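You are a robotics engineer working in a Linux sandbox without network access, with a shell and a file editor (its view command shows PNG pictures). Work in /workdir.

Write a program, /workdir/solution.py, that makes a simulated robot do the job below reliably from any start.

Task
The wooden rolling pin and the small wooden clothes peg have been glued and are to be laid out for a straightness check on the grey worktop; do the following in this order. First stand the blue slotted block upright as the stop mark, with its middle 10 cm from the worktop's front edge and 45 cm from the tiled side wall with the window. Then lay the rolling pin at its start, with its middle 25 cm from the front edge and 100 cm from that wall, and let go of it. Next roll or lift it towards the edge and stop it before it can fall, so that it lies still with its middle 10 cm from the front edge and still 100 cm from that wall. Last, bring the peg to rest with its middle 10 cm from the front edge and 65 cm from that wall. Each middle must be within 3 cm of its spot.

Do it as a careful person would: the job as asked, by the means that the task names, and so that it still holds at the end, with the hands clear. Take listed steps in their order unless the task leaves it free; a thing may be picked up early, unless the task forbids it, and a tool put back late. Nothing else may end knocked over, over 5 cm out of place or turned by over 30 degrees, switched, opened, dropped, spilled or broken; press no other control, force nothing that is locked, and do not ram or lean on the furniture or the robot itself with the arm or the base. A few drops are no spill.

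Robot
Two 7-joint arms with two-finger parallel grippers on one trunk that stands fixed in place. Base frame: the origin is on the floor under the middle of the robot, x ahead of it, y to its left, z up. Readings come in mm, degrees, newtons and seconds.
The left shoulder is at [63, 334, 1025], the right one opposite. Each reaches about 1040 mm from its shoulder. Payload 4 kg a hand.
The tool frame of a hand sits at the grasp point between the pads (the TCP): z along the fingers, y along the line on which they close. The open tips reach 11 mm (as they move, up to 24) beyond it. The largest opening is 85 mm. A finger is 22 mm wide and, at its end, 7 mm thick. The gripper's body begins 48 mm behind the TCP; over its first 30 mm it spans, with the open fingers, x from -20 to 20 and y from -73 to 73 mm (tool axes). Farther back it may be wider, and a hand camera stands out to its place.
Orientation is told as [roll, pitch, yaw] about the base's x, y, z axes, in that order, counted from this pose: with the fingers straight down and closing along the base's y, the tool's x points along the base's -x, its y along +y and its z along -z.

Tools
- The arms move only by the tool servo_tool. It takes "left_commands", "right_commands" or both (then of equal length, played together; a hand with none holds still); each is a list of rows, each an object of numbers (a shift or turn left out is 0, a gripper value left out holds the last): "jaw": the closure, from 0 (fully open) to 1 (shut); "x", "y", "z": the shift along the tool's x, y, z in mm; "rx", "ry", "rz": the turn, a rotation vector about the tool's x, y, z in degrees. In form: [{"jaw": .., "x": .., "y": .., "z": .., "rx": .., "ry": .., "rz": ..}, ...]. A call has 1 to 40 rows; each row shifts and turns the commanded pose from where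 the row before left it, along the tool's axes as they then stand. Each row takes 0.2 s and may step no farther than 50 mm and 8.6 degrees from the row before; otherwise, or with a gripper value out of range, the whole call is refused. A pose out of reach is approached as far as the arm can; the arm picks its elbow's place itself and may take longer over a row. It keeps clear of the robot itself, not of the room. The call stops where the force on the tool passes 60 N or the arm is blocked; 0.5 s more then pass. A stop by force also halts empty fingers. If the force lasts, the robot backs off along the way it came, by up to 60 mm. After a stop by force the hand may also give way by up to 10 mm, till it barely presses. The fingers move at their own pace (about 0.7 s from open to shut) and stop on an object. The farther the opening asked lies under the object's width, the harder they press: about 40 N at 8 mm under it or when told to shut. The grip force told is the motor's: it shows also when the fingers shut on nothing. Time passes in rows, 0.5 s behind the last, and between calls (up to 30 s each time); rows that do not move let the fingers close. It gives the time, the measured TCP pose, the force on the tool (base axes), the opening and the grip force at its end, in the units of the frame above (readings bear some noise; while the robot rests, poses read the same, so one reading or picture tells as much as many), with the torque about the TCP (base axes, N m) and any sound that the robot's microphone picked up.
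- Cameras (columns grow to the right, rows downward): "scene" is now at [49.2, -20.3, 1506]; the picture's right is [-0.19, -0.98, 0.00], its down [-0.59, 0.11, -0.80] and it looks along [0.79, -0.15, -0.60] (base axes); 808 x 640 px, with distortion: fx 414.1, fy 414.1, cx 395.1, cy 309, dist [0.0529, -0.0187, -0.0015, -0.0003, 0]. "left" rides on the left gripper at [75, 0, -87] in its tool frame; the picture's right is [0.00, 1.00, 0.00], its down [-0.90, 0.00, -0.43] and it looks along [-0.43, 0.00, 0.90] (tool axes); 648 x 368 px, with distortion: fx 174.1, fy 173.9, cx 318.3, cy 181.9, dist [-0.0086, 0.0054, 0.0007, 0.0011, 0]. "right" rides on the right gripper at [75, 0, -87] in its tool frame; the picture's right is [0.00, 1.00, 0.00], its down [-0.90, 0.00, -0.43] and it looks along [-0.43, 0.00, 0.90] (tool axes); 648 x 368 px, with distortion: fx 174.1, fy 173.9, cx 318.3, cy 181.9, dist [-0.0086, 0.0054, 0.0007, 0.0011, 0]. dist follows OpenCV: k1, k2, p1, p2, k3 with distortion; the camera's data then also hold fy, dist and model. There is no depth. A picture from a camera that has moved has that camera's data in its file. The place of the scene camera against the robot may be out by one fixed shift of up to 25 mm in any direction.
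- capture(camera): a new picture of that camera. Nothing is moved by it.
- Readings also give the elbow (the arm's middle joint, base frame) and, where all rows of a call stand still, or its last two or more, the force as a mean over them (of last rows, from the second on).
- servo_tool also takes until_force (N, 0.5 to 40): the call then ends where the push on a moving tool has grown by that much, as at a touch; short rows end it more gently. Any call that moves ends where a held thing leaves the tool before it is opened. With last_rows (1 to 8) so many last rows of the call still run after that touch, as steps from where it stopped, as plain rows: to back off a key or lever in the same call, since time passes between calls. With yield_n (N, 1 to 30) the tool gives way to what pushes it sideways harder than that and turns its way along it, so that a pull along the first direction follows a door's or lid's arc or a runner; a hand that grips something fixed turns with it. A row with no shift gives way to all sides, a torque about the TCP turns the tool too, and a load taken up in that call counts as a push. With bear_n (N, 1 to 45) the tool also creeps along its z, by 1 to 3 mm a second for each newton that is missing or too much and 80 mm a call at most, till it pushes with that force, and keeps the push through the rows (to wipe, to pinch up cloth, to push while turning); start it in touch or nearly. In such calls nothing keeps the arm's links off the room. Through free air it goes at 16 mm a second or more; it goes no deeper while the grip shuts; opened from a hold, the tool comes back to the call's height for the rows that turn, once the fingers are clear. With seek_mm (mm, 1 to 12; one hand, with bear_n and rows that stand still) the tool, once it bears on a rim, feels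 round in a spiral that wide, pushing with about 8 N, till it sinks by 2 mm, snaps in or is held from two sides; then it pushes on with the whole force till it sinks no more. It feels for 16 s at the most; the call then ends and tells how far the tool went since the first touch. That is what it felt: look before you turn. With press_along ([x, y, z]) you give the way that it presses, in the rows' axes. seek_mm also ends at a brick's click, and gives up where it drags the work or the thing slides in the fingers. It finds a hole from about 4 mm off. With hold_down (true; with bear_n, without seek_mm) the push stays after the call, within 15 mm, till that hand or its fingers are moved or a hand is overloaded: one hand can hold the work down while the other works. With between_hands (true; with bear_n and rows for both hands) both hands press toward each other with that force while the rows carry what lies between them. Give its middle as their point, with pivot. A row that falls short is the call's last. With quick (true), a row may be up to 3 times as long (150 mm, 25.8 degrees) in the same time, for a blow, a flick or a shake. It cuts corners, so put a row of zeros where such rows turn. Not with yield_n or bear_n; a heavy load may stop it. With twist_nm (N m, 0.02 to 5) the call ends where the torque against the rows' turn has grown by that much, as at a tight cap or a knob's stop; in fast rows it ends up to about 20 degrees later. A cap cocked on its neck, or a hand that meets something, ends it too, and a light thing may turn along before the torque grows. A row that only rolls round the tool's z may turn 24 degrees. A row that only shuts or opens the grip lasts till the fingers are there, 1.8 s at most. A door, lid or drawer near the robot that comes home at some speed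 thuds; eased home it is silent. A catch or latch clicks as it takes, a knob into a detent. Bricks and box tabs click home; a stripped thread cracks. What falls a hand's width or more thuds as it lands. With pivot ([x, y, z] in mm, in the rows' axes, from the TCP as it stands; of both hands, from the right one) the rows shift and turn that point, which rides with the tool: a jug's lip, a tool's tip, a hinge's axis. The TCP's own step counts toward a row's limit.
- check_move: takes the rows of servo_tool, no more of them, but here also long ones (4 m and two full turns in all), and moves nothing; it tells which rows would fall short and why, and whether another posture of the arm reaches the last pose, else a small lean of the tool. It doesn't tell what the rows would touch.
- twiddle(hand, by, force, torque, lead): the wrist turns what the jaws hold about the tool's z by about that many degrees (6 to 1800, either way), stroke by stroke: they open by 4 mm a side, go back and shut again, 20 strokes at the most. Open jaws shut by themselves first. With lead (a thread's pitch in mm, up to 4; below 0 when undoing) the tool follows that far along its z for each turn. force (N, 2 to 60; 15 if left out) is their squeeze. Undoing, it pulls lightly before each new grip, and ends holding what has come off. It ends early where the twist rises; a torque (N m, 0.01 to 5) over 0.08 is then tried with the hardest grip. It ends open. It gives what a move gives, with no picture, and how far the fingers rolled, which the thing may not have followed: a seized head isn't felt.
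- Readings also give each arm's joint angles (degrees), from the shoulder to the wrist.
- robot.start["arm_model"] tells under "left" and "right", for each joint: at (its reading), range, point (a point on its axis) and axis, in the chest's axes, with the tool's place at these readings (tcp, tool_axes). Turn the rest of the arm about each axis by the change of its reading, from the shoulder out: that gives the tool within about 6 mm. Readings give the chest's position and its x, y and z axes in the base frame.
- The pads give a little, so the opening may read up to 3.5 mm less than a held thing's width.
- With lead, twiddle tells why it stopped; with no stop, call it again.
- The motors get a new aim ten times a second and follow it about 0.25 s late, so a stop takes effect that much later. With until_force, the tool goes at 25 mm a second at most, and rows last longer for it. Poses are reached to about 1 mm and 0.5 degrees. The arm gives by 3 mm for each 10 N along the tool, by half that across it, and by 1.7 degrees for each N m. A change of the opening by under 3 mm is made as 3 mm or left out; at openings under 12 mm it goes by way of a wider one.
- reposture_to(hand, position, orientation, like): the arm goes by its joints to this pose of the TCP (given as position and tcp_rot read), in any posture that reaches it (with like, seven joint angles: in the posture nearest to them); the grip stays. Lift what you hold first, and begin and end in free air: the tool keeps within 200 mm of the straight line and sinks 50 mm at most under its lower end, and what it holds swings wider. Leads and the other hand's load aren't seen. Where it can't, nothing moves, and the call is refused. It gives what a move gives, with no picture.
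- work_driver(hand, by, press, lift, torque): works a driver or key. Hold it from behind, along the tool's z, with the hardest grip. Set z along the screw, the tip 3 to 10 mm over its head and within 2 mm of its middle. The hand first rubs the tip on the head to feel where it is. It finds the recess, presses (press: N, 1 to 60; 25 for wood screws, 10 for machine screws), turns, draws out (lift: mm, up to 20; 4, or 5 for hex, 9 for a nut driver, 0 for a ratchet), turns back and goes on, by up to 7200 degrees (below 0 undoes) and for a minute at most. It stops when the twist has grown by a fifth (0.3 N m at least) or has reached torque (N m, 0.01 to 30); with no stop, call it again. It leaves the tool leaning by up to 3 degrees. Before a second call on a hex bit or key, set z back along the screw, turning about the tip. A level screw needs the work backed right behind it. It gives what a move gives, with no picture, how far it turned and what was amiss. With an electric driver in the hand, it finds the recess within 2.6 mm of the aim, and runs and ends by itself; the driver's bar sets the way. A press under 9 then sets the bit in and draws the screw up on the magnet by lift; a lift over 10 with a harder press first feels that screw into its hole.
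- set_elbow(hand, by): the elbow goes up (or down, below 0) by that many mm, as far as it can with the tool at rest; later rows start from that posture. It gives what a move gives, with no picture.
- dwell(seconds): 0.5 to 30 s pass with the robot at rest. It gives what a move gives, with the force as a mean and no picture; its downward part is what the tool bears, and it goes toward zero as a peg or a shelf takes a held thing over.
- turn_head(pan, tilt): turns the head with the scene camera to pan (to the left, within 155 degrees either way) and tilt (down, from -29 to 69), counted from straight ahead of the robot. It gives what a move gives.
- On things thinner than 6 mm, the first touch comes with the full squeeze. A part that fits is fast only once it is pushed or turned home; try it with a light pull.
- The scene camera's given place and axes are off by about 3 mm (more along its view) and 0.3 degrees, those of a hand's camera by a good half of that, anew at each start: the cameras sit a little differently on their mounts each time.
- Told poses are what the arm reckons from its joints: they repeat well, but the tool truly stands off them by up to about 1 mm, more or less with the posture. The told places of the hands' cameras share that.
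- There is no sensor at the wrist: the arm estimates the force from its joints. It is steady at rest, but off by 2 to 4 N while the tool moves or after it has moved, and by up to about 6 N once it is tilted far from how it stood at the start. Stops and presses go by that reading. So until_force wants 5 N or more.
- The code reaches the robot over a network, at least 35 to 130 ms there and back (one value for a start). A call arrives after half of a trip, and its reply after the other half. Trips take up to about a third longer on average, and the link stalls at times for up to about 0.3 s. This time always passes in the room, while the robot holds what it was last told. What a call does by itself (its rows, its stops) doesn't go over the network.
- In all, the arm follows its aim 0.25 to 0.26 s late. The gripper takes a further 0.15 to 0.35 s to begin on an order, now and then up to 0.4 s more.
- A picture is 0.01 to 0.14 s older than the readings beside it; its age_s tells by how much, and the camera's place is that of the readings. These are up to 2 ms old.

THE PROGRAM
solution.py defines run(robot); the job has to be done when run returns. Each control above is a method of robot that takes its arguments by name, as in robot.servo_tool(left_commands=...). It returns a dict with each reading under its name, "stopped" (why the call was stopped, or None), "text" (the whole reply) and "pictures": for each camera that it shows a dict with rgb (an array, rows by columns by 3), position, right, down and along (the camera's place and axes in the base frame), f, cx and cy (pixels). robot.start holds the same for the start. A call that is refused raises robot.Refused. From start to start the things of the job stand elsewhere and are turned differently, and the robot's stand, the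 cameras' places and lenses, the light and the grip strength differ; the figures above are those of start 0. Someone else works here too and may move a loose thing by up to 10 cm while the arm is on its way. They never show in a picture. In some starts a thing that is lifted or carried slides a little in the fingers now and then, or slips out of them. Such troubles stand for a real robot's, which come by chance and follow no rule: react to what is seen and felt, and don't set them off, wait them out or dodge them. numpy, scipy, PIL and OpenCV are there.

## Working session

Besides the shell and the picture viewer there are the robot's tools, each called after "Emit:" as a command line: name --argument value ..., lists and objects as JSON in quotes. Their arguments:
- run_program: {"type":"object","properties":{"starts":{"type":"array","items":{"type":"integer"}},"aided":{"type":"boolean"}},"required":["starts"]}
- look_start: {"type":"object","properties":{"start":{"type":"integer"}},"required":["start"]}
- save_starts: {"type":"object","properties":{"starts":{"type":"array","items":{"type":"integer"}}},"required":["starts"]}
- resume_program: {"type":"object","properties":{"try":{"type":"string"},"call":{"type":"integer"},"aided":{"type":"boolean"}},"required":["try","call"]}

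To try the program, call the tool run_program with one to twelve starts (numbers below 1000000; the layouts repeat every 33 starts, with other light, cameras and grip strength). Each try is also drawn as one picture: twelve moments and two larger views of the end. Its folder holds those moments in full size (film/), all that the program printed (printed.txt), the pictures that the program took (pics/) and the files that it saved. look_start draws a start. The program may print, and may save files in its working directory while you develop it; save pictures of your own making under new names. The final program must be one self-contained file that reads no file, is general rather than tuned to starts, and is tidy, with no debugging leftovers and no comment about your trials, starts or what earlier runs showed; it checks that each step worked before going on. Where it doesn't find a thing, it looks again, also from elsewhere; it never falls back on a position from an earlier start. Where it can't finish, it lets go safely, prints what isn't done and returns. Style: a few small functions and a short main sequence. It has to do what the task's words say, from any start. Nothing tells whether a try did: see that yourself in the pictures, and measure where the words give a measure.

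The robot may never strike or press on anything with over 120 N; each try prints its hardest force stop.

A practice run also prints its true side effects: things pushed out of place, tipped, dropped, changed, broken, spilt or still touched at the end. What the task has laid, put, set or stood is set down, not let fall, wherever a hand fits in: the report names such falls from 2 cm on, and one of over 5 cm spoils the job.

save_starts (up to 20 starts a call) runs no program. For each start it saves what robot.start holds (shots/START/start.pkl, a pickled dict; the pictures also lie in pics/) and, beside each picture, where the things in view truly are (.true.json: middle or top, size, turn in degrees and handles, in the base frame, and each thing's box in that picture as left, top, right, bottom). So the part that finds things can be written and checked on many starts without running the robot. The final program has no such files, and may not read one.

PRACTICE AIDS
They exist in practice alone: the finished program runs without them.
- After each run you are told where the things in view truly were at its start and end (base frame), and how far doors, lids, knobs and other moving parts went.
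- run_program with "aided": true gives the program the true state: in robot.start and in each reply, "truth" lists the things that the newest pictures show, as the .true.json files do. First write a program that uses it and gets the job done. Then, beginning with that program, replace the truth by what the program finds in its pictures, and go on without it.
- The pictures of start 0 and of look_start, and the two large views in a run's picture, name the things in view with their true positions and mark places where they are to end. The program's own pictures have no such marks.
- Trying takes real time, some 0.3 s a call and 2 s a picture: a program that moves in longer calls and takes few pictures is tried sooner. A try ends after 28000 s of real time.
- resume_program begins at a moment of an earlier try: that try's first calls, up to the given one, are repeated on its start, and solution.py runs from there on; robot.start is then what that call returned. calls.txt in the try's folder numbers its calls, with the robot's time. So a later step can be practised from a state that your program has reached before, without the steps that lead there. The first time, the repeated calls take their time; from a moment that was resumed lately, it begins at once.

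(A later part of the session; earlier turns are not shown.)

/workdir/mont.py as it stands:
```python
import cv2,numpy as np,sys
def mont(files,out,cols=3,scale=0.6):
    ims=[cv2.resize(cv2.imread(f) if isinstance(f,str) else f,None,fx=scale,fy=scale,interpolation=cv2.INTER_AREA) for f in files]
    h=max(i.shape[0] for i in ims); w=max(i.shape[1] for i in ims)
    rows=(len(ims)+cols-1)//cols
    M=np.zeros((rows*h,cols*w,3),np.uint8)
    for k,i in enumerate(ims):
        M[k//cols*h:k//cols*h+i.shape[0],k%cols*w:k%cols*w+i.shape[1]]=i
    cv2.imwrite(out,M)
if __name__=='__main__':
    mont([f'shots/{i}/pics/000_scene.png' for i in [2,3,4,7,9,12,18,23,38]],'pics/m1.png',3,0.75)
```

View /workdir/pics/m1.png

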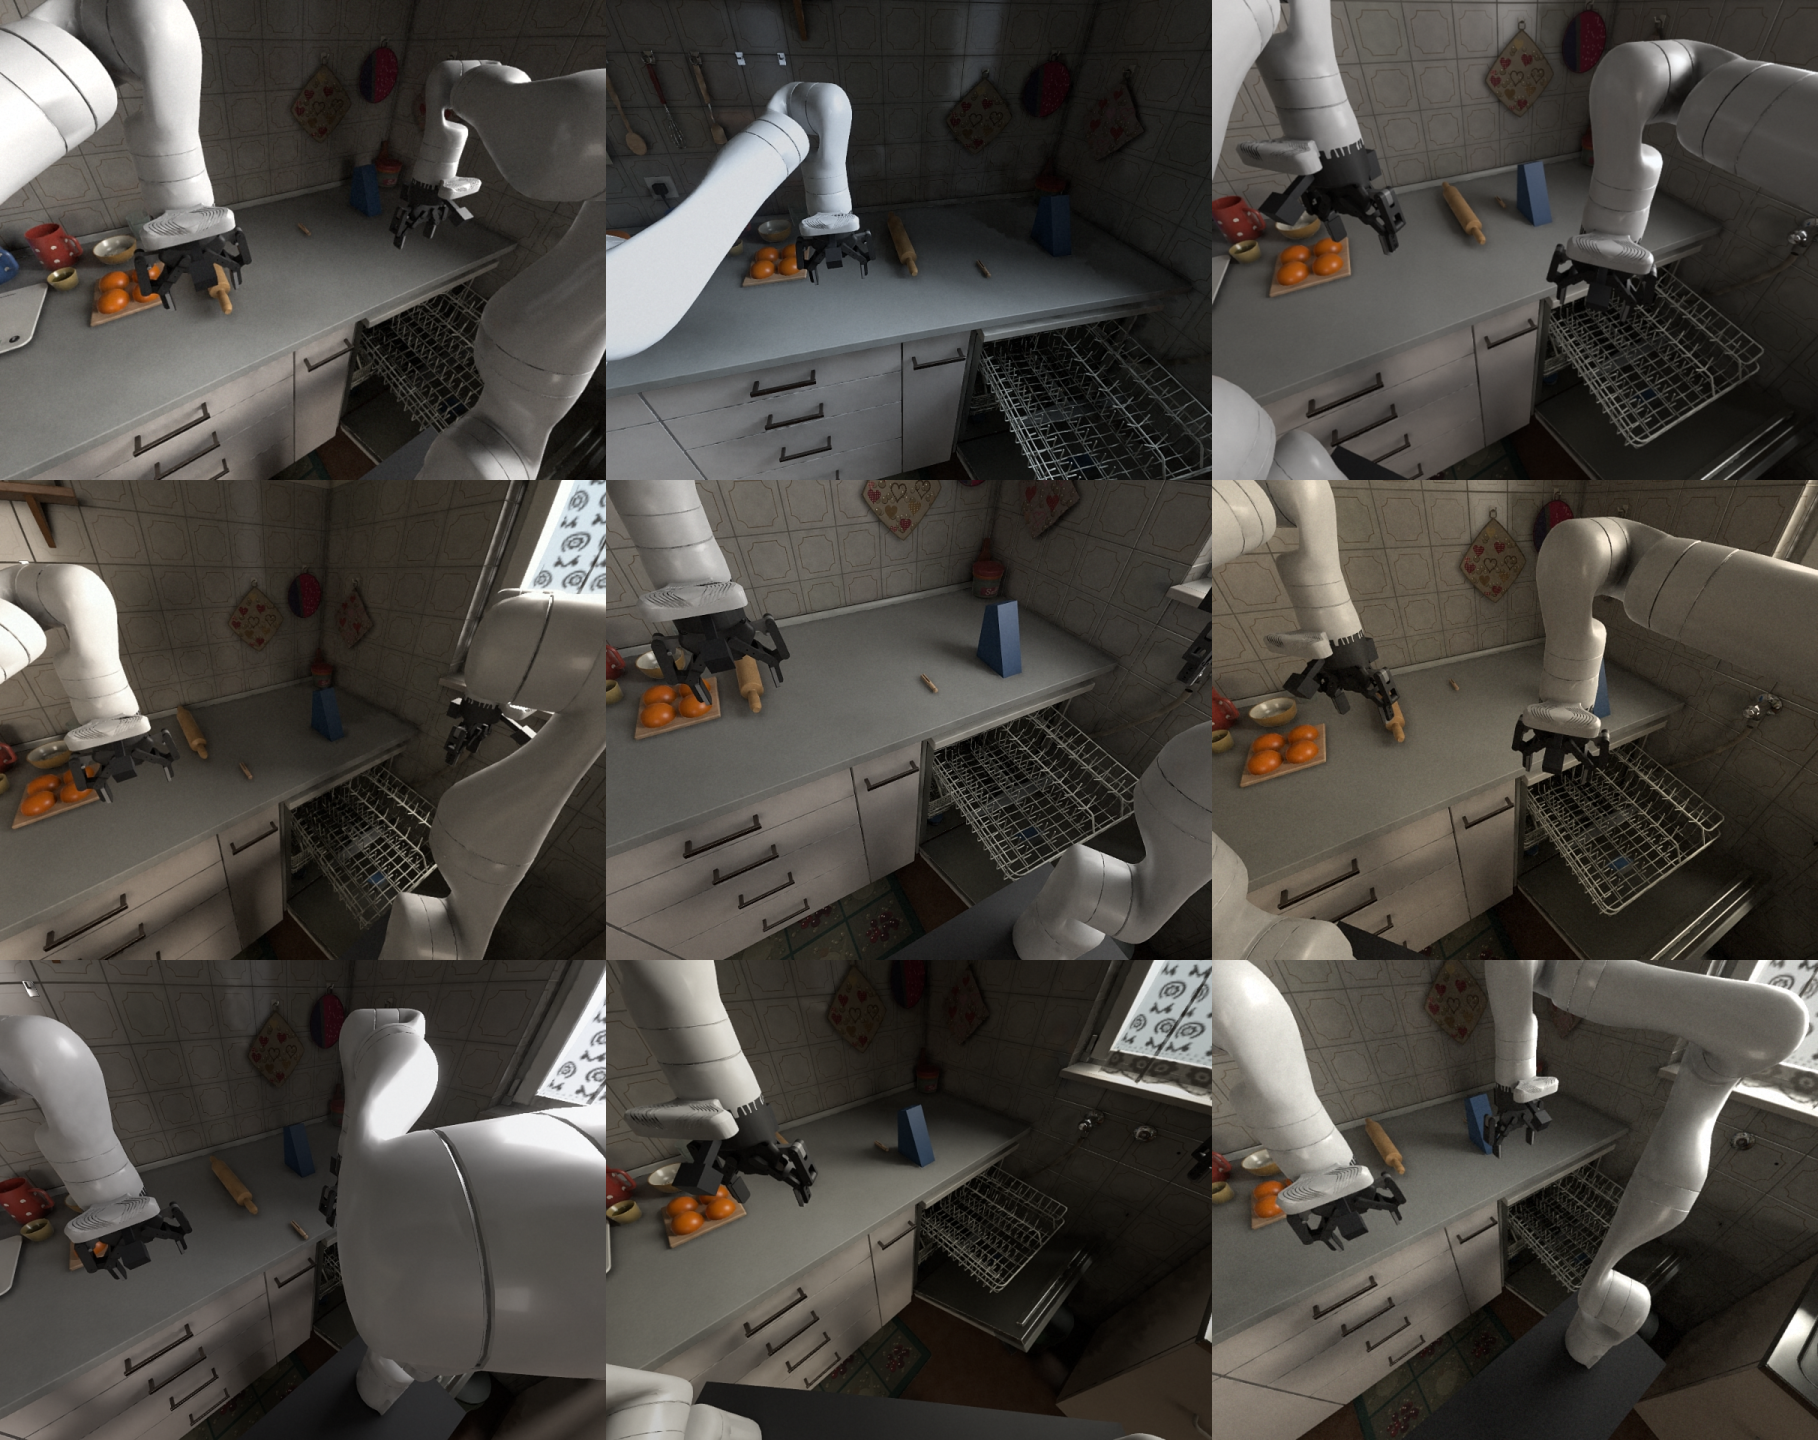

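```bash
cd /workdir; cat > truth.py <<'E'
import json,pickle,numpy as np,os
def things(i):
    T={}
    for k in (i%33,i%33+33):
        if not os.path.exists(f'/workdir/shots/{k}'): continue
        for c in ['scene','left','right']:
            for t in json.load(open(f'/workdir/shots/{k}/pics/000_{c}.true.json'))['things']:
                T.setdefault(t['name'],t)
    return T
def room(i):
    w=things(i)['grey worktop']; a=np.radians(w['yaw']+90)
    U=np.array([np.cos(a),np.sin(a)]);V=np.array([-U[1],U[0]])
    return np.array(w['top'][:2])-340*U-1150*V,a,U,V
if __name__=='__main__':
  for i in range(33):
    T=things(i);O,a,U,V=room(i)
    s=pickle.load(open(f'shots/{i}/start.pkl','rb'))
    o=f'{i:2d} O={O.round()} a={np.degrees(a):.0f} '
    for n in ['blue slotted block','rolling pin','wooden dolly peg']:
        c=np.array(T[n]['centre'][:2]);p=c-O
        o+=f"{n[:4]} ({p@U:4.0f},{p@V:4.0f}) dL{np.hypot(*(c-[63,334])):5.0f} dR{np.hypot(*(c-[63,-334])):5.0f} | "
    print(o)
  for i in range(40):
    s=pickle.load(open(f'shots/{i}/start.pkl','rb'))
    print(i,np.round(s['left_joint angles']),np.round(s['right_joint angles']),np.round(s['left_tcp_rot']),np.round(s['right_tcp_rot']))
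E
python3 truth.py
```

```text
 0 O=[  550. -1000.] a=0 blue ( 337, 594) dL 1108 dR  827 | roll ( 343, 883) dL  945 dR  858 | wood (  64, 758) dL  797 dR  559 | 
 1 O=[ 500. -950.] a=0 blue ( 544, 481) dL 1268 dR  990 | roll ( 429, 832) dL  977 dR  893 | wood ( 217, 551) dL  982 dR  657 | 
 2 O=[  400. -1100.] a=0 blue ( 440, 315) dL 1362 dR  898 | roll ( 344,1001) dL  807 dR  720 | wood ( 406, 634) dL 1092 dR  755 | 
 3 O=[  550. -1000.] a=0 blue ( 273, 269) dL 1308 dR  857 | roll ( 394, 799) dL 1031 dR  891 | wood ( 189, 568) dL 1022 dR  683 | 
 4 O=[1061. -354.] a=45 blue ( 321, 531) dL  853 dR 1030 | roll ( 427, 763) dL  775 dR 1120 | wood ( 443, 606) dL  885 dR 1141 | 
 5 O=[  500. -1050.] a=0 blue ( 255, 573) dL 1066 dR  707 | roll ( 450, 904) dL 1009 dR  907 | wood ( 428, 553) dL 1199 dR  880 | 
 6 O=[  550. -1050.] a=0 blue ( 306, 617) dL 1103 dR  799 | roll ( 349, 841) dL  997 dR  845 | wood (  89, 570) dL  997 dR  594 | 
 7 O=[  500. -1000.] a=0 blue ( 187, 347) dL 1168 dR  701 | roll ( 470, 828) dL 1039 dR  921 | wood ( 142, 730) dL  837 dR  583 | 
 8 O=[  500. -1000.] a=0 blue ( 374, 206) dL 1389 dR  932 | roll ( 318, 795) dL  928 dR  766 | wood ( 406, 630) dL 1098 dR  844 | 
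 9 O=[  500. -1000.] a=0 blue ( 151, 337) dL 1157 dR  674 | roll ( 432,1039) dL  918 dR  946 | wood ( 153, 583) dL  955 dR  596 | 
10 O=[  500. -1000.] a=0 blue ( 440, 373) dL 1301 dR  925 | roll ( 343, 795) dL  948 dR  791 | wood ( 420, 739) dL 1043 dR  860 | 
11 O=[  400. -1100.] a=0 blue ( 330, 365) dL 1260 dR  778 | roll ( 340, 985) dL  812 dR  712 | wood (  72, 757) dL  791 dR  409 | 
12 O=[1025. -318.] a=45 blue ( 131, 321) dL  891 dR  893 | roll ( 440, 934) dL  691 dR 1163 | wood ( 488, 688) dL  841 dR 1180 | 
13 O=[1061. -424.] a=45 blue ( 300, 473) dL  900 dR  987 | roll ( 361, 794) dL  694 dR 1003 | wood ( 212, 602) dL  745 dR  870 | 
14 O=[  500. -1000.] a=0 blue ( 533, 577) dL 1230 dR  974 | roll ( 451, 942) dL  971 dR  930 | wood ( 339, 594) dL 1072 dR  779 | 
15 O=[ 500. -950.] a=0 blue ( 374, 421) dL 1184 dR  834 | roll ( 324, 781) dL  912 dR  779 | wood ( 228, 709) dL  879 dR  671 | 
16 O=[  500. -1000.] a=0 blue ( 517, 396) dL 1338 dR  991 | roll ( 386, 843) dL  958 dR  842 | wood ( 203, 569) dL  997 dR  647 | 
17 O=[  400. -1100.] a=0 blue ( 205, 460) dL 1115 dR  622 | roll ( 303, 897) dL  835 dR  653 | wood ( 487, 664) dL 1128 dR  830 | 
18 O=[  400. -1100.] a=0 blue ( 342, 523) dL 1136 dR  721 | roll ( 380, 817) dL  946 dR  719 | wood (  43, 732) dL  798 dR  382 | 
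19 O=[  500. -1000.] a=0 blue ( 529, 526) dL 1259 dR  976 | roll ( 365, 649) dL 1055 dR  802 | wood ( 100, 772) dL  777 dR  547 | 
20 O=[ 500. -950.] a=0 blue ( 356, 576) dL 1063 dR  794 | roll ( 394, 926) dL  905 dR  887 | wood ( 332, 707) dL  961 dR  774 | 
21 O=[  500. -1000.] a=0 blue ( 274, 396) dL 1177 dR  761 | roll ( 323, 709) dL  984 dR  761 | wood ( 346, 579) dL 1088 dR  788 | 
22 O=[  500. -1000.] a=0 blue ( 210, 571) dL 1000 dR  654 | roll ( 321, 893) dL  877 dR  791 | wood ( 478, 729) dL 1097 dR  917 | 
23 O=[1132. -495.] a=45 blue ( 163, 543) dL  865 dR  869 | roll ( 472, 919) dL  769 dR 1115 | wood ( 300, 608) dL  871 dR  978 | 
24 O=[  500. -1000.] a=0 blue ( 210, 629) dL  957 dR  648 | roll ( 454, 839) dL 1019 dR  908 | wood ( 246, 691) dL  938 dR  683 | 
25 O=[ 500. -950.] a=0 blue ( 512, 531) dL 1211 dR  953 | roll ( 388, 985) dL  878 dR  904 | wood ( 362, 658) dL 1015 dR  800 | 
26 O=[  400. -1100.] a=0 blue ( 156, 380) dL 1164 dR  626 | roll ( 325, 932) dL  831 dR  682 | wood ( 405, 517) dL 1180 dR  783 | 
27 O=[  500. -1050.] a=0 blue ( 197, 348) dL 1215 dR  733 | roll ( 436, 930) dL  984 dR  899 | wood ( 354, 634) dL 1090 dR  795 | 
28 O=[  400. -1100.] a=0 blue ( 414, 254) dL 1399 dR  909 | roll ( 355, 880) dL  886 dR  701 | wood ( 282, 731) dL  937 dR  620 | 
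29 O=[  400. -1100.] a=0 blue ( 423, 401) dL 1282 dR  843 | roll ( 309, 843) dL  876 dR  651 | wood ( 196, 756) dL  862 dR  533 | 
30 O=[  500. -1000.] a=0 blue ( 259, 269) dL 1272 dR  801 | roll ( 330, 868) dL  897 dR  793 | wood (  84, 726) dL  801 dR  524 | 
31 O=[  500. -1000.] a=0 blue ( 209, 525) dL 1035 dR  661 | roll ( 460, 829) dL 1029 dR  912 | wood ( 316, 616) dL 1040 dR  755 | 
32 O=[ 500. -950.] a=0 blue ( 435, 626) dL 1092 dR  872 | roll ( 342, 998) dL  830 dR  868 | wood ( 388, 713) dL 1003 dR  831 | 
0 [ 39.  33.   0.  34.   0. 113. 141.] [-122.  -18.  -84.   88.  -18.   94. -143.] [0. 0. 0.] [ 0. -0.  0.]
1 [ 36.  28.  -2.  43.   1. 108. 143.] [ 87. -17.  58.  77.  16. 112. 156.] [-0. -0. -0.] [0. 0. 0.]
2 [ 52.  28.   3.  43.  -2. 110. 130.] [   0.    9.   37.   82.   -6.   90. -143.] [0. 0. 0.] [0. 0. 0.]
3 [ 32.  43.  -8.  27.   6. 110. 144.] [ -52.    4.   16.   87.   -1.   89. -113.] [0. 0. 0.] [-0.  0.  0.]
4 [ -78.  -14.  -48.   80.  -11.  110. -154.] [ 52.  21.   7.  65.  -3.  94. 135.] [0. 0. 0.] [0. 0. 0.]
5 [ 51.  23.   4.  61.  -1.  95. 132.] [111. -31.  74.  83.  31. 104. 149.] [-0.  0.  0.] [0. 0. 0.]
6 [ 46.  24.  -1.  42.   0. 114. 134.] [ 84. -17.  57.  82.  15. 107. 156.] [-0.  0.  0.] [-0.  0. -0.]
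7 [ 39.  32.  -3.  40.   2. 107. 139.] [ -42.    4.   27.   86.   -2.   90. -112.] [ 0.  0. -0.] [0. 0. 0.]
8 [ 38.  32.  -3.  37.   2. 110. 140.] [ -47.    5.   23.   81.   -2.   95. -111.] [-0. -0.  0.] [0. 0. 0.]
9 [ 38.  31.  -0.  35.   0. 114. 142.] [ -52.    5.   15.   76.   -1.   99. -113.] [-0. -0.  0.] [0. 0. 0.]
10 [ 30.  30. -16.  40.   9. 111. 139.] [  -2.    1.   10.   81.   -0.   98. -168.] [0. 0. 0.] [ 0.  0. -0.]
11 [ 52.  27.   1.  56.  -1.  98. 129.] [ -57.    5.   17.   80.   -1.   96. -106.] [-0.  0.  0.] [0. 0. 0.]
12 [ -11.   -0.    3.   81.    0.   99. -166.] [ 40.  28. -22.  57.  10.  97. 122.] [0. 0. 0.] [0. 0. 0.]
13 [ 67. -10.  35.  80.   6. 108. 149.] [ 44.  18.  -1.  69.   0.  93. 135.] [ 0.  0. -0.] [0. 0. 0.]
14 [ 25.  24. -16.  62.   6.  95. 142.] [104. -17.  72.  81.  16. 104. 151.] [ 0.  0. -0.] [-0. -0.  0.]
15 [ 36.  30.  -3.  41.   2. 110. 142.] [121. -34.  78.  84.  34. 101. 143.] [0. 0. 0.] [ 0.  0. -0.]
16 [ 47.  21.   0.  65.   0.  94. 133.] [   0.    1.   11.   84.   -0.   94. -169.] [0. 0. 0.] [0. 0. 0.]
17 [ 52.  28.  -1.  54.   0.  98. 127.] [ -34.   -4.   -9.   82.   -1.  102. -155.] [0. 0. 0.] [ 0. -0.  0.]
18 [ 47.  21.  -0.  65.   0.  94. 133.] [ -82.  -22.  -41.  102.  -14.   95. -138.] [-0.  0.  0.] [ 0. -0.  0.]
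19 [ 29.  29. -18.  50.   9. 103. 137.] [  29.   10.   61.   84.   -9.   91. -148.] [0. 0. 0.] [ 0. -0.  0.]
20 [ 14.  20. -24.  68.   8.  93. 144.] [ 78. -11.  42.  77.   8. 111. 147.] [0. 0. 0.] [0. 0. 0.]
21 [ 38.  30.  -1.  44.   0. 107. 142.] [  -2.   -0.   13.   79.    0.  101. -165.] [0. 0. 0.] [0. 0. 0.]
22 [ 34.  14.  -8.  67.   2.  99. 138.] [ -50.    4.   12.   86.   -1.   89. -118.] [ 0. -0.  0.] [0. 0. 0.]
23 [ 68.  -5.  38.  78.   3. 105. 150.] [ -16.   24.   27.   54.  -11.  104. -142.] [-0. -0.  0.] [ 0. -0. -0.]
24 [ 28.  25. -13.  54.   6. 101. 141.] [ 76. -13.  38.  76.   9. 114. 146.] [0. 0. 0.] [0. 0. 0.]
25 [ 28.  27. -15.  44.   7. 109. 141.] [102. -12.  59.  77.  11. 109. 140.] [0. 0. 0.] [0. 0. 0.]
26 [ 42.  38.   1.  25.  -1. 117. 138.] [ -54.    5.   20.   82.   -2.   94. -106.] [ 0.  0. -0.] [0. 0. 0.]
27 [ 49.  26.   3.  40.  -1. 114. 133.] [ -46.    5.   26.   76.   -2.   99. -109.] [-0. -0.  0.] [-0.  0.  0.]
28 [ 39.  34.  -8.  38.   5. 108. 136.] [-110.  -13.  -65.   88.  -12.   97. -136.] [0. 0. 0.] [-0.  0. -0.]
29 [ 55.  24.  11.  61.  -4.  96. 134.] [  24.   12.   55.   81.  -10.   91. -149.] [0. 0. 0.] [ 0. -0.  0.]
30 [ 47.  25.   0.  41.  -0. 114. 133.] [ -40.    5.   29.   79.   -2.   97. -111.] [0. 0. 0.] [ 0. -0.  0.]
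31 [ 31.  31. -17.  42.   9. 108. 137.] [106. -30.  57.  88.  27. 107. 135.] [ 0.  0. -0.] [ 0. -0. -0.]
32 [ 14.  18. -22.  70.   7.  93. 145.] [ 99. -12.  74.  80.  12. 103. 157.] [0. 0. 0.] [0. 0. 0.]
33 [ 40.  34.   0.  31.  -0. 115. 141.] [  24.   17.   57.   78.  -14.   93. -149.] [0. 0. 0.] [ 0.  0. -0.]
34 [ 39.  32.  -0.  34.   0. 114. 141.] [ 88. -10.  51.  79.   8. 107. 145.] [-0.  0.  0.] [0. 0. 0.]
35 [ 50.  22.   2.  62.  -1.  95. 132.] [  -1.    1.   11.   85.   -0.   94. -168.] [-0. -0. -0.] [0. 0. 0.]
36 [ 28.  28. -18.  49.   9. 105. 138.] [ -16.   -1.   -1.   84.    0.   97. -165.] [0. 0. 0.] [0. 0. 0.]
37 [  -6.   11.   15.   79.   -3.   91. -160.] [ 50.  24.   2.  52.  -1. 104. 132.] [-0.  0.  0.] [0. 0. 0.]
38 [ 56.  22.  13.  63.  -5.  95. 136.] [113. -32.  74.  83.  32. 104. 147.] [0. 0. 0.] [ 0. -0. -0.]
39 [ 44.  21.  -1.  47.   0. 112. 136.] [  21.   12.   55.   78.  -10.   95. -148.] [ 0.  0. -0.] [-0.  0.  0.]
```

```bash
mkdir -p /workdir/dev; cd /workdir; cat > dev/base.py <<'E'
import numpy as np, cv2, pickle
from scipy.spatial.transform import Rotation as Rot
DOWN = np.diag([-1.0, 1.0, -1.0])
def attitude(azimuth, tilt):
    a, t = np.radians([azimuth, tilt])
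    z = np.array([np.sin(t)*np.cos(a), np.sin(t)*np.sin(a), -np.cos(t)])
    x = np.array([np.cos(t)*np.cos(a), np.cos(t)*np.sin(a), np.sin(t)])
    return np.column_stack([x, np.cross(z, x), z])
def from_rpy(rpy): return Rot.from_euler('xyz', rpy, degrees=True).as_matrix() @ DOWN
def to_rpy(R): return Rot.from_matrix(R @ DOWN).as_euler('xyz', degrees=True).tolist()
class Kin:
    def __init__(s, start, side):
        m = start['arm_model'][side]
        C = np.array(start['chest axes']).T; c = np.array(start['chest position'])
        s.at = np.array(m['at']); s.lim = np.array(m['range'])
        s.pts = np.array(m['point']) @ C.T + c; s.axes = np.array(m['axis']) @ C.T
        s.axes /= np.linalg.norm(s.axes,axis=1)[:,None]
        s.tcp = C @ m['tcp'] + c; s.R = C @ np.array(m['tool_axes']).T
    def fk(s, q):
        R = np.eye(3); t = np.zeros(3); P=[]; A=[]
        Rs = Rot.from_rotvec(s.axes*np.radians(q-s.at)[:,None]).as_matrix()
        for p, a, r in zip(s.pts, s.axes, Rs):
            P.append(R@p+t); A.append(R@a)
            t = t + R@(p - r@p); R = R@r
        return R@s.tcp+t, R@s.R, np.array(P), np.array(A)
    def ik(s, p, R, q0, rest=None, it=60):
        q = np.array(q0, float)
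        for i in range(it):
            pp, RR, P, A = s.fk(q)
            e = np.r_[(p-pp)/300, Rot.from_matrix(R@RR.T).as_rotvec()]
            J = np.vstack([np.cross(A, pp-P).T/300, A.T])
            Jp = J.T@np.linalg.inv(J@J.T+1e-3*np.eye(6))
            dq = Jp@e
            if rest is not None and i<it-10: dq += (np.eye(7)-Jp@J)@np.radians(rest(q))*0.3
            dq *= min(1, 0.4/np.abs(dq).max())
            q = np.clip(q+np.degrees(dq), s.lim[:,0]+2, s.lim[:,1]-2)
        return q, np.linalg.norm(e)*300
def rows_to(p0,R0,p1,R1,step=40,turn=7):
    rv = Rot.from_matrix(R0.T@R1).as_rotvec()
    n = int(max(1,np.ceil(np.linalg.norm(p1-p0)/step),np.ceil(np.degrees(np.linalg.norm(rv))/turn)))
    rows=[]
    for k in range(n):
        R = R0@Rot.from_rotvec(rv*k/n).as_matrix()
        rows.append(dict(zip(('x','y','z','rx','ry','rz'),map(float,np.r_[R.T@(p1-p0)/n,np.degrees(rv)/n]))))
    return rows
E
cat > dev/t1.py <<'E'
import sys; sys.path.insert(0,'dev')
from base import *
s0=pickle.load(open('shots/0/start.pkl','rb'))
for side in ['left','right']:
    k=Kin(s0,side)
    print(side, k.fk(np.zeros(7))[2].round(1), k.fk(np.zeros(7))[3].round(2), k.fk(np.zeros(7))[0],k.fk(np.zeros(7))[1].round(2))
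    for i in [1,5,7,12]:
        s=pickle.load(open(f'shots/{i}/start.pkl','rb'))
        p,R,P,A=k.fk(np.array(s[side+'_joint angles']))
        print(p-s[side+'_position'],P[3]-s[side+'_elbow'],np.round(to_rpy(R),1))
    y=334 if side=='left' else -334
    for p,t in [((450,y,1250),0),((450,y,1250),45),((600,y,1250),45),((650,y,1050),90),((900,y,950),45)]:
        q,e=k.ik(np.array(p,float),attitude(0,t),[0,20,0,80,0,60,0]); print(p,t,q.round(),round(e,1),k.fk(q)[2][3].round())
E
python3 dev/t1.py
```

```text
left [[  60.1  330.1  896.5]
 [  60.1  335.5 1024.9]
 [  60.1  341.9 1235.3]
 [  60.1  335.4 1445.6]
 [  60.1  329.1 1654.1]
 [  60.1  328.9 1760. ]
 [  60.1  328.8 1927.5]] [[ 0.  0. -1.]
 [-0.  1.  0.]
 [-0. -0.  1.]
 [ 0.  1.  0.]
 [ 0. -0.  1.]
 [ 0.  1.  0.]
 [-0. -0.  1.]] [  60.05267597  328.75599499 2069.54228245] [[-1.  0. -0.]
 [-0. -1. -0.]
 [-0. -0.  1.]]
[ 0.45659278  0.40160074 -0.15281212] [0.36803183 0.59746239 0.00667378] [-0.1 -0.1  0. ]
[0.35187176 0.25690398 0.37612188] [0.22705425 0.672116   0.66503387] [-0.1 -0.1 -0. ]
[ 0.39188851 -0.12633292  0.00868765] [0.3088681  0.13482404 0.01819475] [ 0.  -0.  -0.1]
[0.08233329 0.33483339 0.55806355] [-0.2935008   0.08153214 -0.25014866] [-0.  -0.   0.1]
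(450, 334, 1250) 0 [ -0.  14.   1.  52.  -0. 114.   1.] 0.0 [ 162.  336. 1433.]
(450, 334, 1250) 45 [ -1. -19.   0. 101.  -1.  54.   2.] 0.0 [ -80.  332. 1422.]
(600, 334, 1250) 45 [-1.  1. -0. 85. -1. 49.  1.] 0.0 [  68.  336. 1446.]
(650, 334, 1050) 90 [ -2.  37.  -1. 138.   1. -85.   1.] 0.0 [ 310.  345. 1363.]
(900, 334, 950) 45 [-0. 52.  0. 60. -1. 23.  1.] 0.0 [ 390.  338. 1287.]
right [[  60.1 -329.9  896.5]
 [  60.1 -335.3 1024.9]
 [  60.1 -341.7 1235.3]
 [  60.1 -335.4 1445.7]
 [  60.1 -329.  1654.2]
 [  60.2 -328.8 1760.1]
 [  60.2 -328.7 1927.6]] [[ 0.  0.  1.]
 [ 0.  1.  0.]
 [-0.  0. -1.]
 [ 0.  1.  0.]
 [-0.  0. -1.]
 [ 0.  1.  0.]
 [-0.  0. -1.]] [  60.21205467 -328.74254341 2069.56045034] [[-1. -0.  0.]
 [ 0. -1. -0.]
 [ 0. -0.  1.]]
[ 0.27092583  0.04559486 -0.17002619] [-0.35369886 -0.44407232  0.46029962] [ 0.1  0.  -0. ]
[ 2.99250208e-01  2.72423014e-05 -4.01361727e-01] [0.78857124 0.19805423 0.50766143] [ 0. -0.  0.]
[-0.25368698 -0.00322308  0.20018474] [-0.03898027  0.94945888  0.09903426] [-0.1 -0.  -0. ]
[0.03942677 0.02947113 0.55777151] [-0.01719205  0.05816411  0.3730669 ] [ 0.1 -0.   0.1]
(450, -334, 1250) 0 [ -0.  14.   1.  52.  -0. 114.   1.] 0.0 [ 162. -336. 1433.]
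(450, -334, 1250) 45 [ -1. -19.   0. 101.  -1.  54.   2.] 0.0 [ -80. -332. 1422.]
(600, -334, 1250) 45 [-1.  1. -0. 85. -1. 49.  1.] 0.0 [  68. -335. 1446.]
(650, -334, 1050) 90 [ -2.  37.  -2. 138.   1. -85.   1.] 0.0 [ 311. -345. 1363.]
(900, -334, 950) 45 [-0. 52.  0. 60. -1. 23.  1.] 0.0 [ 390. -338. 1287.]
```

```bash
cd /workdir; cat > dev/x1.py <<'E'
def run(robot):
    st={'s':robot.start}
    K={s:Kin(robot.start,s) for s in ('left','right')}
    def jump(side,p,az,t):
        p=np.array(p,float);R=attitude(az,t)
        sh=K[side].pts[1]; a=np.degrees(np.arctan2(p[1]-sh[1],p[0]-sh[0]))*K[side].axes[0][2]
        q,e=K[side].ik(p,R,[a,20,0,80,0,40,0])
        try:
            r=robot.reposture_to(hand=side,position=p.tolist(),orientation=to_rpy(R),like=q.tolist())
            print('jump',q.round(),e,r['text']); st['s']=r
        except robot.Refused as ex: print('REFUSED',ex)
    def go(side,p,az,t):
        s=st['s']
        rows=rows_to(np.array(s[side+'_position']),from_rpy(s[side+'_tcp_rot']),np.array(p,float),attitude(az,t))
        r=robot.servo_tool(**{side+'_commands':rows}); st['s']=r
        print('go',p,az,t,r['text'],list(r['pictures']) if 'pictures' in r else None, list(r))
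    def cap(c):
        r=robot.capture(camera=c); print('cap',list(r),r['text'][:200])
    jump('left',(500,334,1350),0,45)
    jump('right',(500,-334,1350),0,45)
    cap('scene');cap('left');cap('right')
    go('right',(680,-450,1250),0,25);cap('right')
    go('right',(600,-650,1200),-70,60);cap('right')
    go('right',(780,-650,1200),-70,60);cap('right')
    go('right',(680,-406,1180),0,70);cap('right')
    go('right',(720,-406,1040),0,90);cap('right')
    go('right',(720,-406,1200),0,70)
    go('right',(800,-200,1200),-40,60);cap('right')
    go('right',(780,-117,1060),0,45);cap('right')
    go('right',(614,-242,1040),0,10);cap('right')
    r=robot.turn_head(pan=-70,tilt=30); cap('scene')
    r=robot.turn_head(pan=-140,tilt=30); cap('scene')
    r=robot.turn_head(pan=70,tilt=30); cap('scene')
    r=robot.turn_head(pan=0,tilt=0); cap('scene')
E
cat dev/base.py dev/x1.py > solution.py
```

```text
(no output)
```

Emit:
run_program --starts '[0]'

```text
start 0: the program ran to its end; ended at 48 s after 30 calls; force stops 0; side effects: none; picture: runs/004_start0/film.png
truly, at the start (base frame, mm): blue slotted block middle [887.0, -406.0, 1013.0], turned -90.0 degrees; grey worktop top [890.0, 150.0, 920.0], turned -90.0 degrees; rolling pin middle [893.0, -117.0, 948.0], turned 0.0 degrees; wooden dolly peg middle [614.0, -242.0, 927.0], turned -90.0 degrees
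truly, at the end (base frame, mm): blue slotted block middle [887.0, -406.0, 1013.0], turned -90.0 degrees; rolling pin middle [893.0, -117.0, 948.0], turned 0.0 degrees; wooden dolly peg middle [614.0, -242.0, 927.0], turned -90.0 degrees
truly, parts that move: dishwasher water valve turns from 0 (shut) to 180 (open) degrees: 180 at the start, 180 to 180 on the way, 180 at the end; top baking drawer slides from 0 (shut) to 400 (open) mm: 0 at the start, 0 to 0 on the way, 0 at the end
1.5]
left_elbow: [-4.9, 335.0, 1440.1]
right_position: [779.5, -118.0, 1060.4]
right_tcp_rot: [0.2, 45.0, 179.7]
right_force: [-0.3, -0.4, 1.3]
right_ft_torque: [0.25, 0.13, 0.05]
right_gripper_width: 85.3
right_grasp_force: 0.0
right_joint angles: [26.5, 35.2, 6.2, 71.3, 23.4, 33.7, -38.1]
right_elbow: [280.0, -226.1, 1368.0]
right joints allow a turn about the tool's z of: [190.0, -240.0]
chest position: [0.1, 0.1, 1024.9]
chest axes: [[1.0, 0.0, 0.0], [0.0, 1.0, 0.0], [0.0, 0.0, 1.0]]
head pan, tilt: [-11.0, 36.7] [] ['stopped', 'text', 't', 'left_position', 'left_tcp_rot', 'left_force', 'left_ft_torque', 'left_gripper_width', 'left_grasp_force', 'left_joint angles', 'left_elbow', 'right_position', 'right_tcp_rot', 'right_force', 'right_ft_torque', 'right_gripper_width', 'right_grasp_force', 'right_joint angles', 'right_elbow', "right joints allow a turn about the tool's z of", 'chest position', 'chest axes', 'head pan, tilt', 'pictures']
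cap ['stopped', 'text', 'taken', 'pictures'] taken
go (614, -242, 1040) 0 10 t: 37.9
left_position: [500.0, 334.0, 1350.1]
left_tcp_rot: [0.1, 44.9, 179.9]
left_force: [0.5, 1.2, -2.9]
left_ft_torque: [-0.31, -0.09, 0.01]
left_gripper_width: 85.3
left_grasp_force: 0.0
left_joint angles: [-0.4, -8.9, 0.9, 74.7, -1.0, 69.4, 1.4]
left_elbow: [-4.9, 335.0, 1440.1]
right_position: [614.5, -241.9, 1039.7]
right_tcp_rot: [0.0, 10.1, -179.9]
right_force: [-0.8, 0.7, 0.8]
right_ft_torque: [-0.17, -0.14, -0.02]
right_gripper_width: 85.3
right_grasp_force: 0.0
right_joint angles: [6.2, 28.3, -6.3, 71.3, 5.2, 70.7, -12.7]
right_elbow: [258.0, -313.9, 1396.0]
right joints allow a turn about the tool's z of: [200.0, -220.0]
chest position: [0.1, 0.1, 1024.9]
chest axes: [[1.0, -0.0001, 0.0], [0.0001, 1.0, 0.0], [0.0, 0.0, 1.0]]
head pan, tilt: [-11.0, 36.7] [] ['stopped', 'text', 't', 'left_position', 'left_tcp_rot', 'left_force', 'left_ft_torque', 'left_gripper_width', 'left_grasp_force', 'left_joint angles', 'left_elbow', 'right_position', 'right_tcp_rot', 'right_force', 'right_ft_torque', 'right_gripper_width', 'right_grasp_force', 'right_joint angles', 'right_elbow', "right joints allow a turn about the tool's z of", 'chest position', 'chest axes', 'head pan, tilt', 'pictures']
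cap ['stopped', 'text', 'taken', 'pictures'] taken
cap ['stopped', 'text', 'taken', 'pictures'] taken
cap ['stopped', 'text', 'taken', 'pictures'] taken
cap ['stopped', 'text', 'taken', 'pictures'] taken
cap ['stopped', 'text', 'taken', 'pictures'] taken
```

```bash
cd /workdir; ls runs/004_start0 runs/004_start0/pics; cat runs/004_start0/calls.txt; grep -E "^(jump|REF|go)|joint angles|_position" runs/004_start0/printed.txt | head -30; python3 -c "
from mont import *
import glob
mont(sorted(glob.glob('runs/004_start0/pics/*right.png')+glob.glob('runs/004_start0/pics/*left.png'))[2:],'pics/m2.png',3,1.0)
mont(sorted(glob.glob('runs/004_start0/pics/*scene.png'))[1:],'pics/m3.png',3,0.8)"
```

```text
runs/004_start0:
calls.txt
film
film.png
pics
printed.txt
solution.py

runs/004_start0/pics:
000_left.json
000_left.png
000_right.json
000_right.png
000_scene.json
000_scene.png
005_scene.json
005_scene.png
006_left.json
006_left.png
007_right.json
007_right.png
009_right.json
009_right.png
012_right.json
012_right.png
014_right.json
014_right.png
017_right.json
017_right.png
019_right.json
019_right.png
023_right.json
023_right.png
025_right.json
025_right.png
027_right.json
027_right.png
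030_scene.json
030_scene.png
032_scene.json
032_scene.png
034_scene.json
034_scene.png
036_scene.json
036_scene.png
1 7.8 s reposture_to
2 15.9 s reposture_to
3 16.0 s capture
4 16.2 s capture
5 16.3 s capture
6 18.2 s servo_tool
7 18.3 s capture
8 21.4 s servo_tool
9 21.5 s capture
10 23.4 s servo_tool
11 23.5 s capture
12 26.5 s servo_tool
13 26.6 s capture
14 28.5 s servo_tool
15 28.6 s capture
16 30.9 s servo_tool
17 33.5 s servo_tool
18 33.6 s capture
19 35.8 s servo_tool
20 35.9 s capture
21 37.9 s servo_tool
22 38.0 s capture
23 39.8 s turn_head
24 40.1 s capture
25 42.1 s turn_head
26 42.2 s capture
27 45.8 s turn_head
28 45.9 s capture
29 47.8 s turn_head
30 48.0 s capture
jump [-1. -9.  0. 75. -1. 69.  1.] 2.699949131999572e-13 t: 7.8
left_position: [499.7, 334.1, 1349.8]
left_joint angles: [-0.4, -9.0, 0.8, 74.8, -1.0, 69.3, 1.4]
right_position: [378.3, -390.5, 1131.8]
right_joint angles: [-121.6, -18.3, -83.7, 88.1, -18.3, 93.7, -143.0]
jump [-2. -9. -0. 75. -1. 69.  1.] 6.851173568242572e-13 t: 15.9
left_position: [500.0, 334.1, 1350.2]
left_joint angles: [-0.4, -8.9, 0.9, 74.7, -1.0, 69.4, 1.4]
right_position: [499.4, -334.1, 1350.6]
right_joint angles: [-2.7, -9.0, -1.0, 74.8, -1.3, 69.2, 1.3]
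go (680, -450, 1250) 0 25 t: 18.2
left_position: [499.8, 334.2, 1350.2]
left_joint angles: [-0.4, -8.9, 0.9, 74.7, -1.0, 69.3, 1.4]
right_position: [681.1, -449.8, 1251.0]
right_joint angles: [-11.9, 32.9, 6.7, 27.9, -10.6, 94.9, 13.8]
head pan, tilt: [-10.9, 36.7] [] ['stopped', 'text', 't', 'left_position', 'left_tcp_rot', 'left_force', 'left_ft_torque', 'left_gripper_width', 'left_grasp_force', 'left_joint angles', 'left_elbow', 'right_position', 'right_tcp_rot', 'right_force', 'right_ft_torque', 'right_gripper_width', 'right_grasp_force', 'right_joint angles', 'right_elbow', "right joints allow a turn about the tool's z of", 'chest position', 'chest axes', 'head pan, tilt', 'pictures']
go (600, -650, 1200) -70 60 t: 21.4
left_position: [499.9, 334.1, 1350.2]
left_joint angles: [-0.4, -8.9, 0.8, 74.7, -1.0, 69.4, 1.4]
right_position: [599.7, -649.7, 1198.9]
right_joint angles: [18.5, 22.8, 41.1, 82.8, 43.1, 48.0, -75.6]
head pan, tilt: [-11.0, 36.7] [] ['stopped', 'text', 't', 'left_position', 'left_tcp_rot', 'left_force', 'left_ft_torque', 'left_gripper_width', 'left_grasp_force', 'left_joint angles', 'left_elbow', 'right_position', 'right_tcp_rot', 'right_force', 'right_ft_torque', 'right_gripper_width', 'right_grasp_force', 'right_joint angles', 'right_elbow', "right joints allow a turn about the tool's z of", 'chest position', 'chest axes', 'head pan, tilt', 'pictures']
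go (780, -650, 1200) -70 60 t: 23.4
left_position: [499.9, 334.2, 1350.3]
left_joint angles: [-0.4, -8.9, 0.9, 74.7, -1.0, 69.3, 1.4]
right_position: [779.9, -649.4, 1198.3]
right_joint angles: [1.2, 51.3, 31.4, 29.0, 25.9, 69.3, -60.0]
head pan, tilt: [-11.0, 36.7] [] ['stopped', 'text', 't', 'left_position', 'left_tcp_rot', 'left_force', 'left_ft_torque', 'left_gripper_width', 'left_grasp_force', 'left_joint angles', 'left_elbow', 'right_position', 'right_tcp_rot', 'right_force', 'right_ft_torque', 'right_gripper_width', 'right_grasp_force', 'right_joint angles', 'right_elbow', "right joints allow a turn about the tool's z of", 'chest position', 'chest axes', 'head pan, tilt', 'pictures']
go (680, -406, 1180) 0 70 t: 26.5
left_position: [500.0, 334.1, 1350.1]
```

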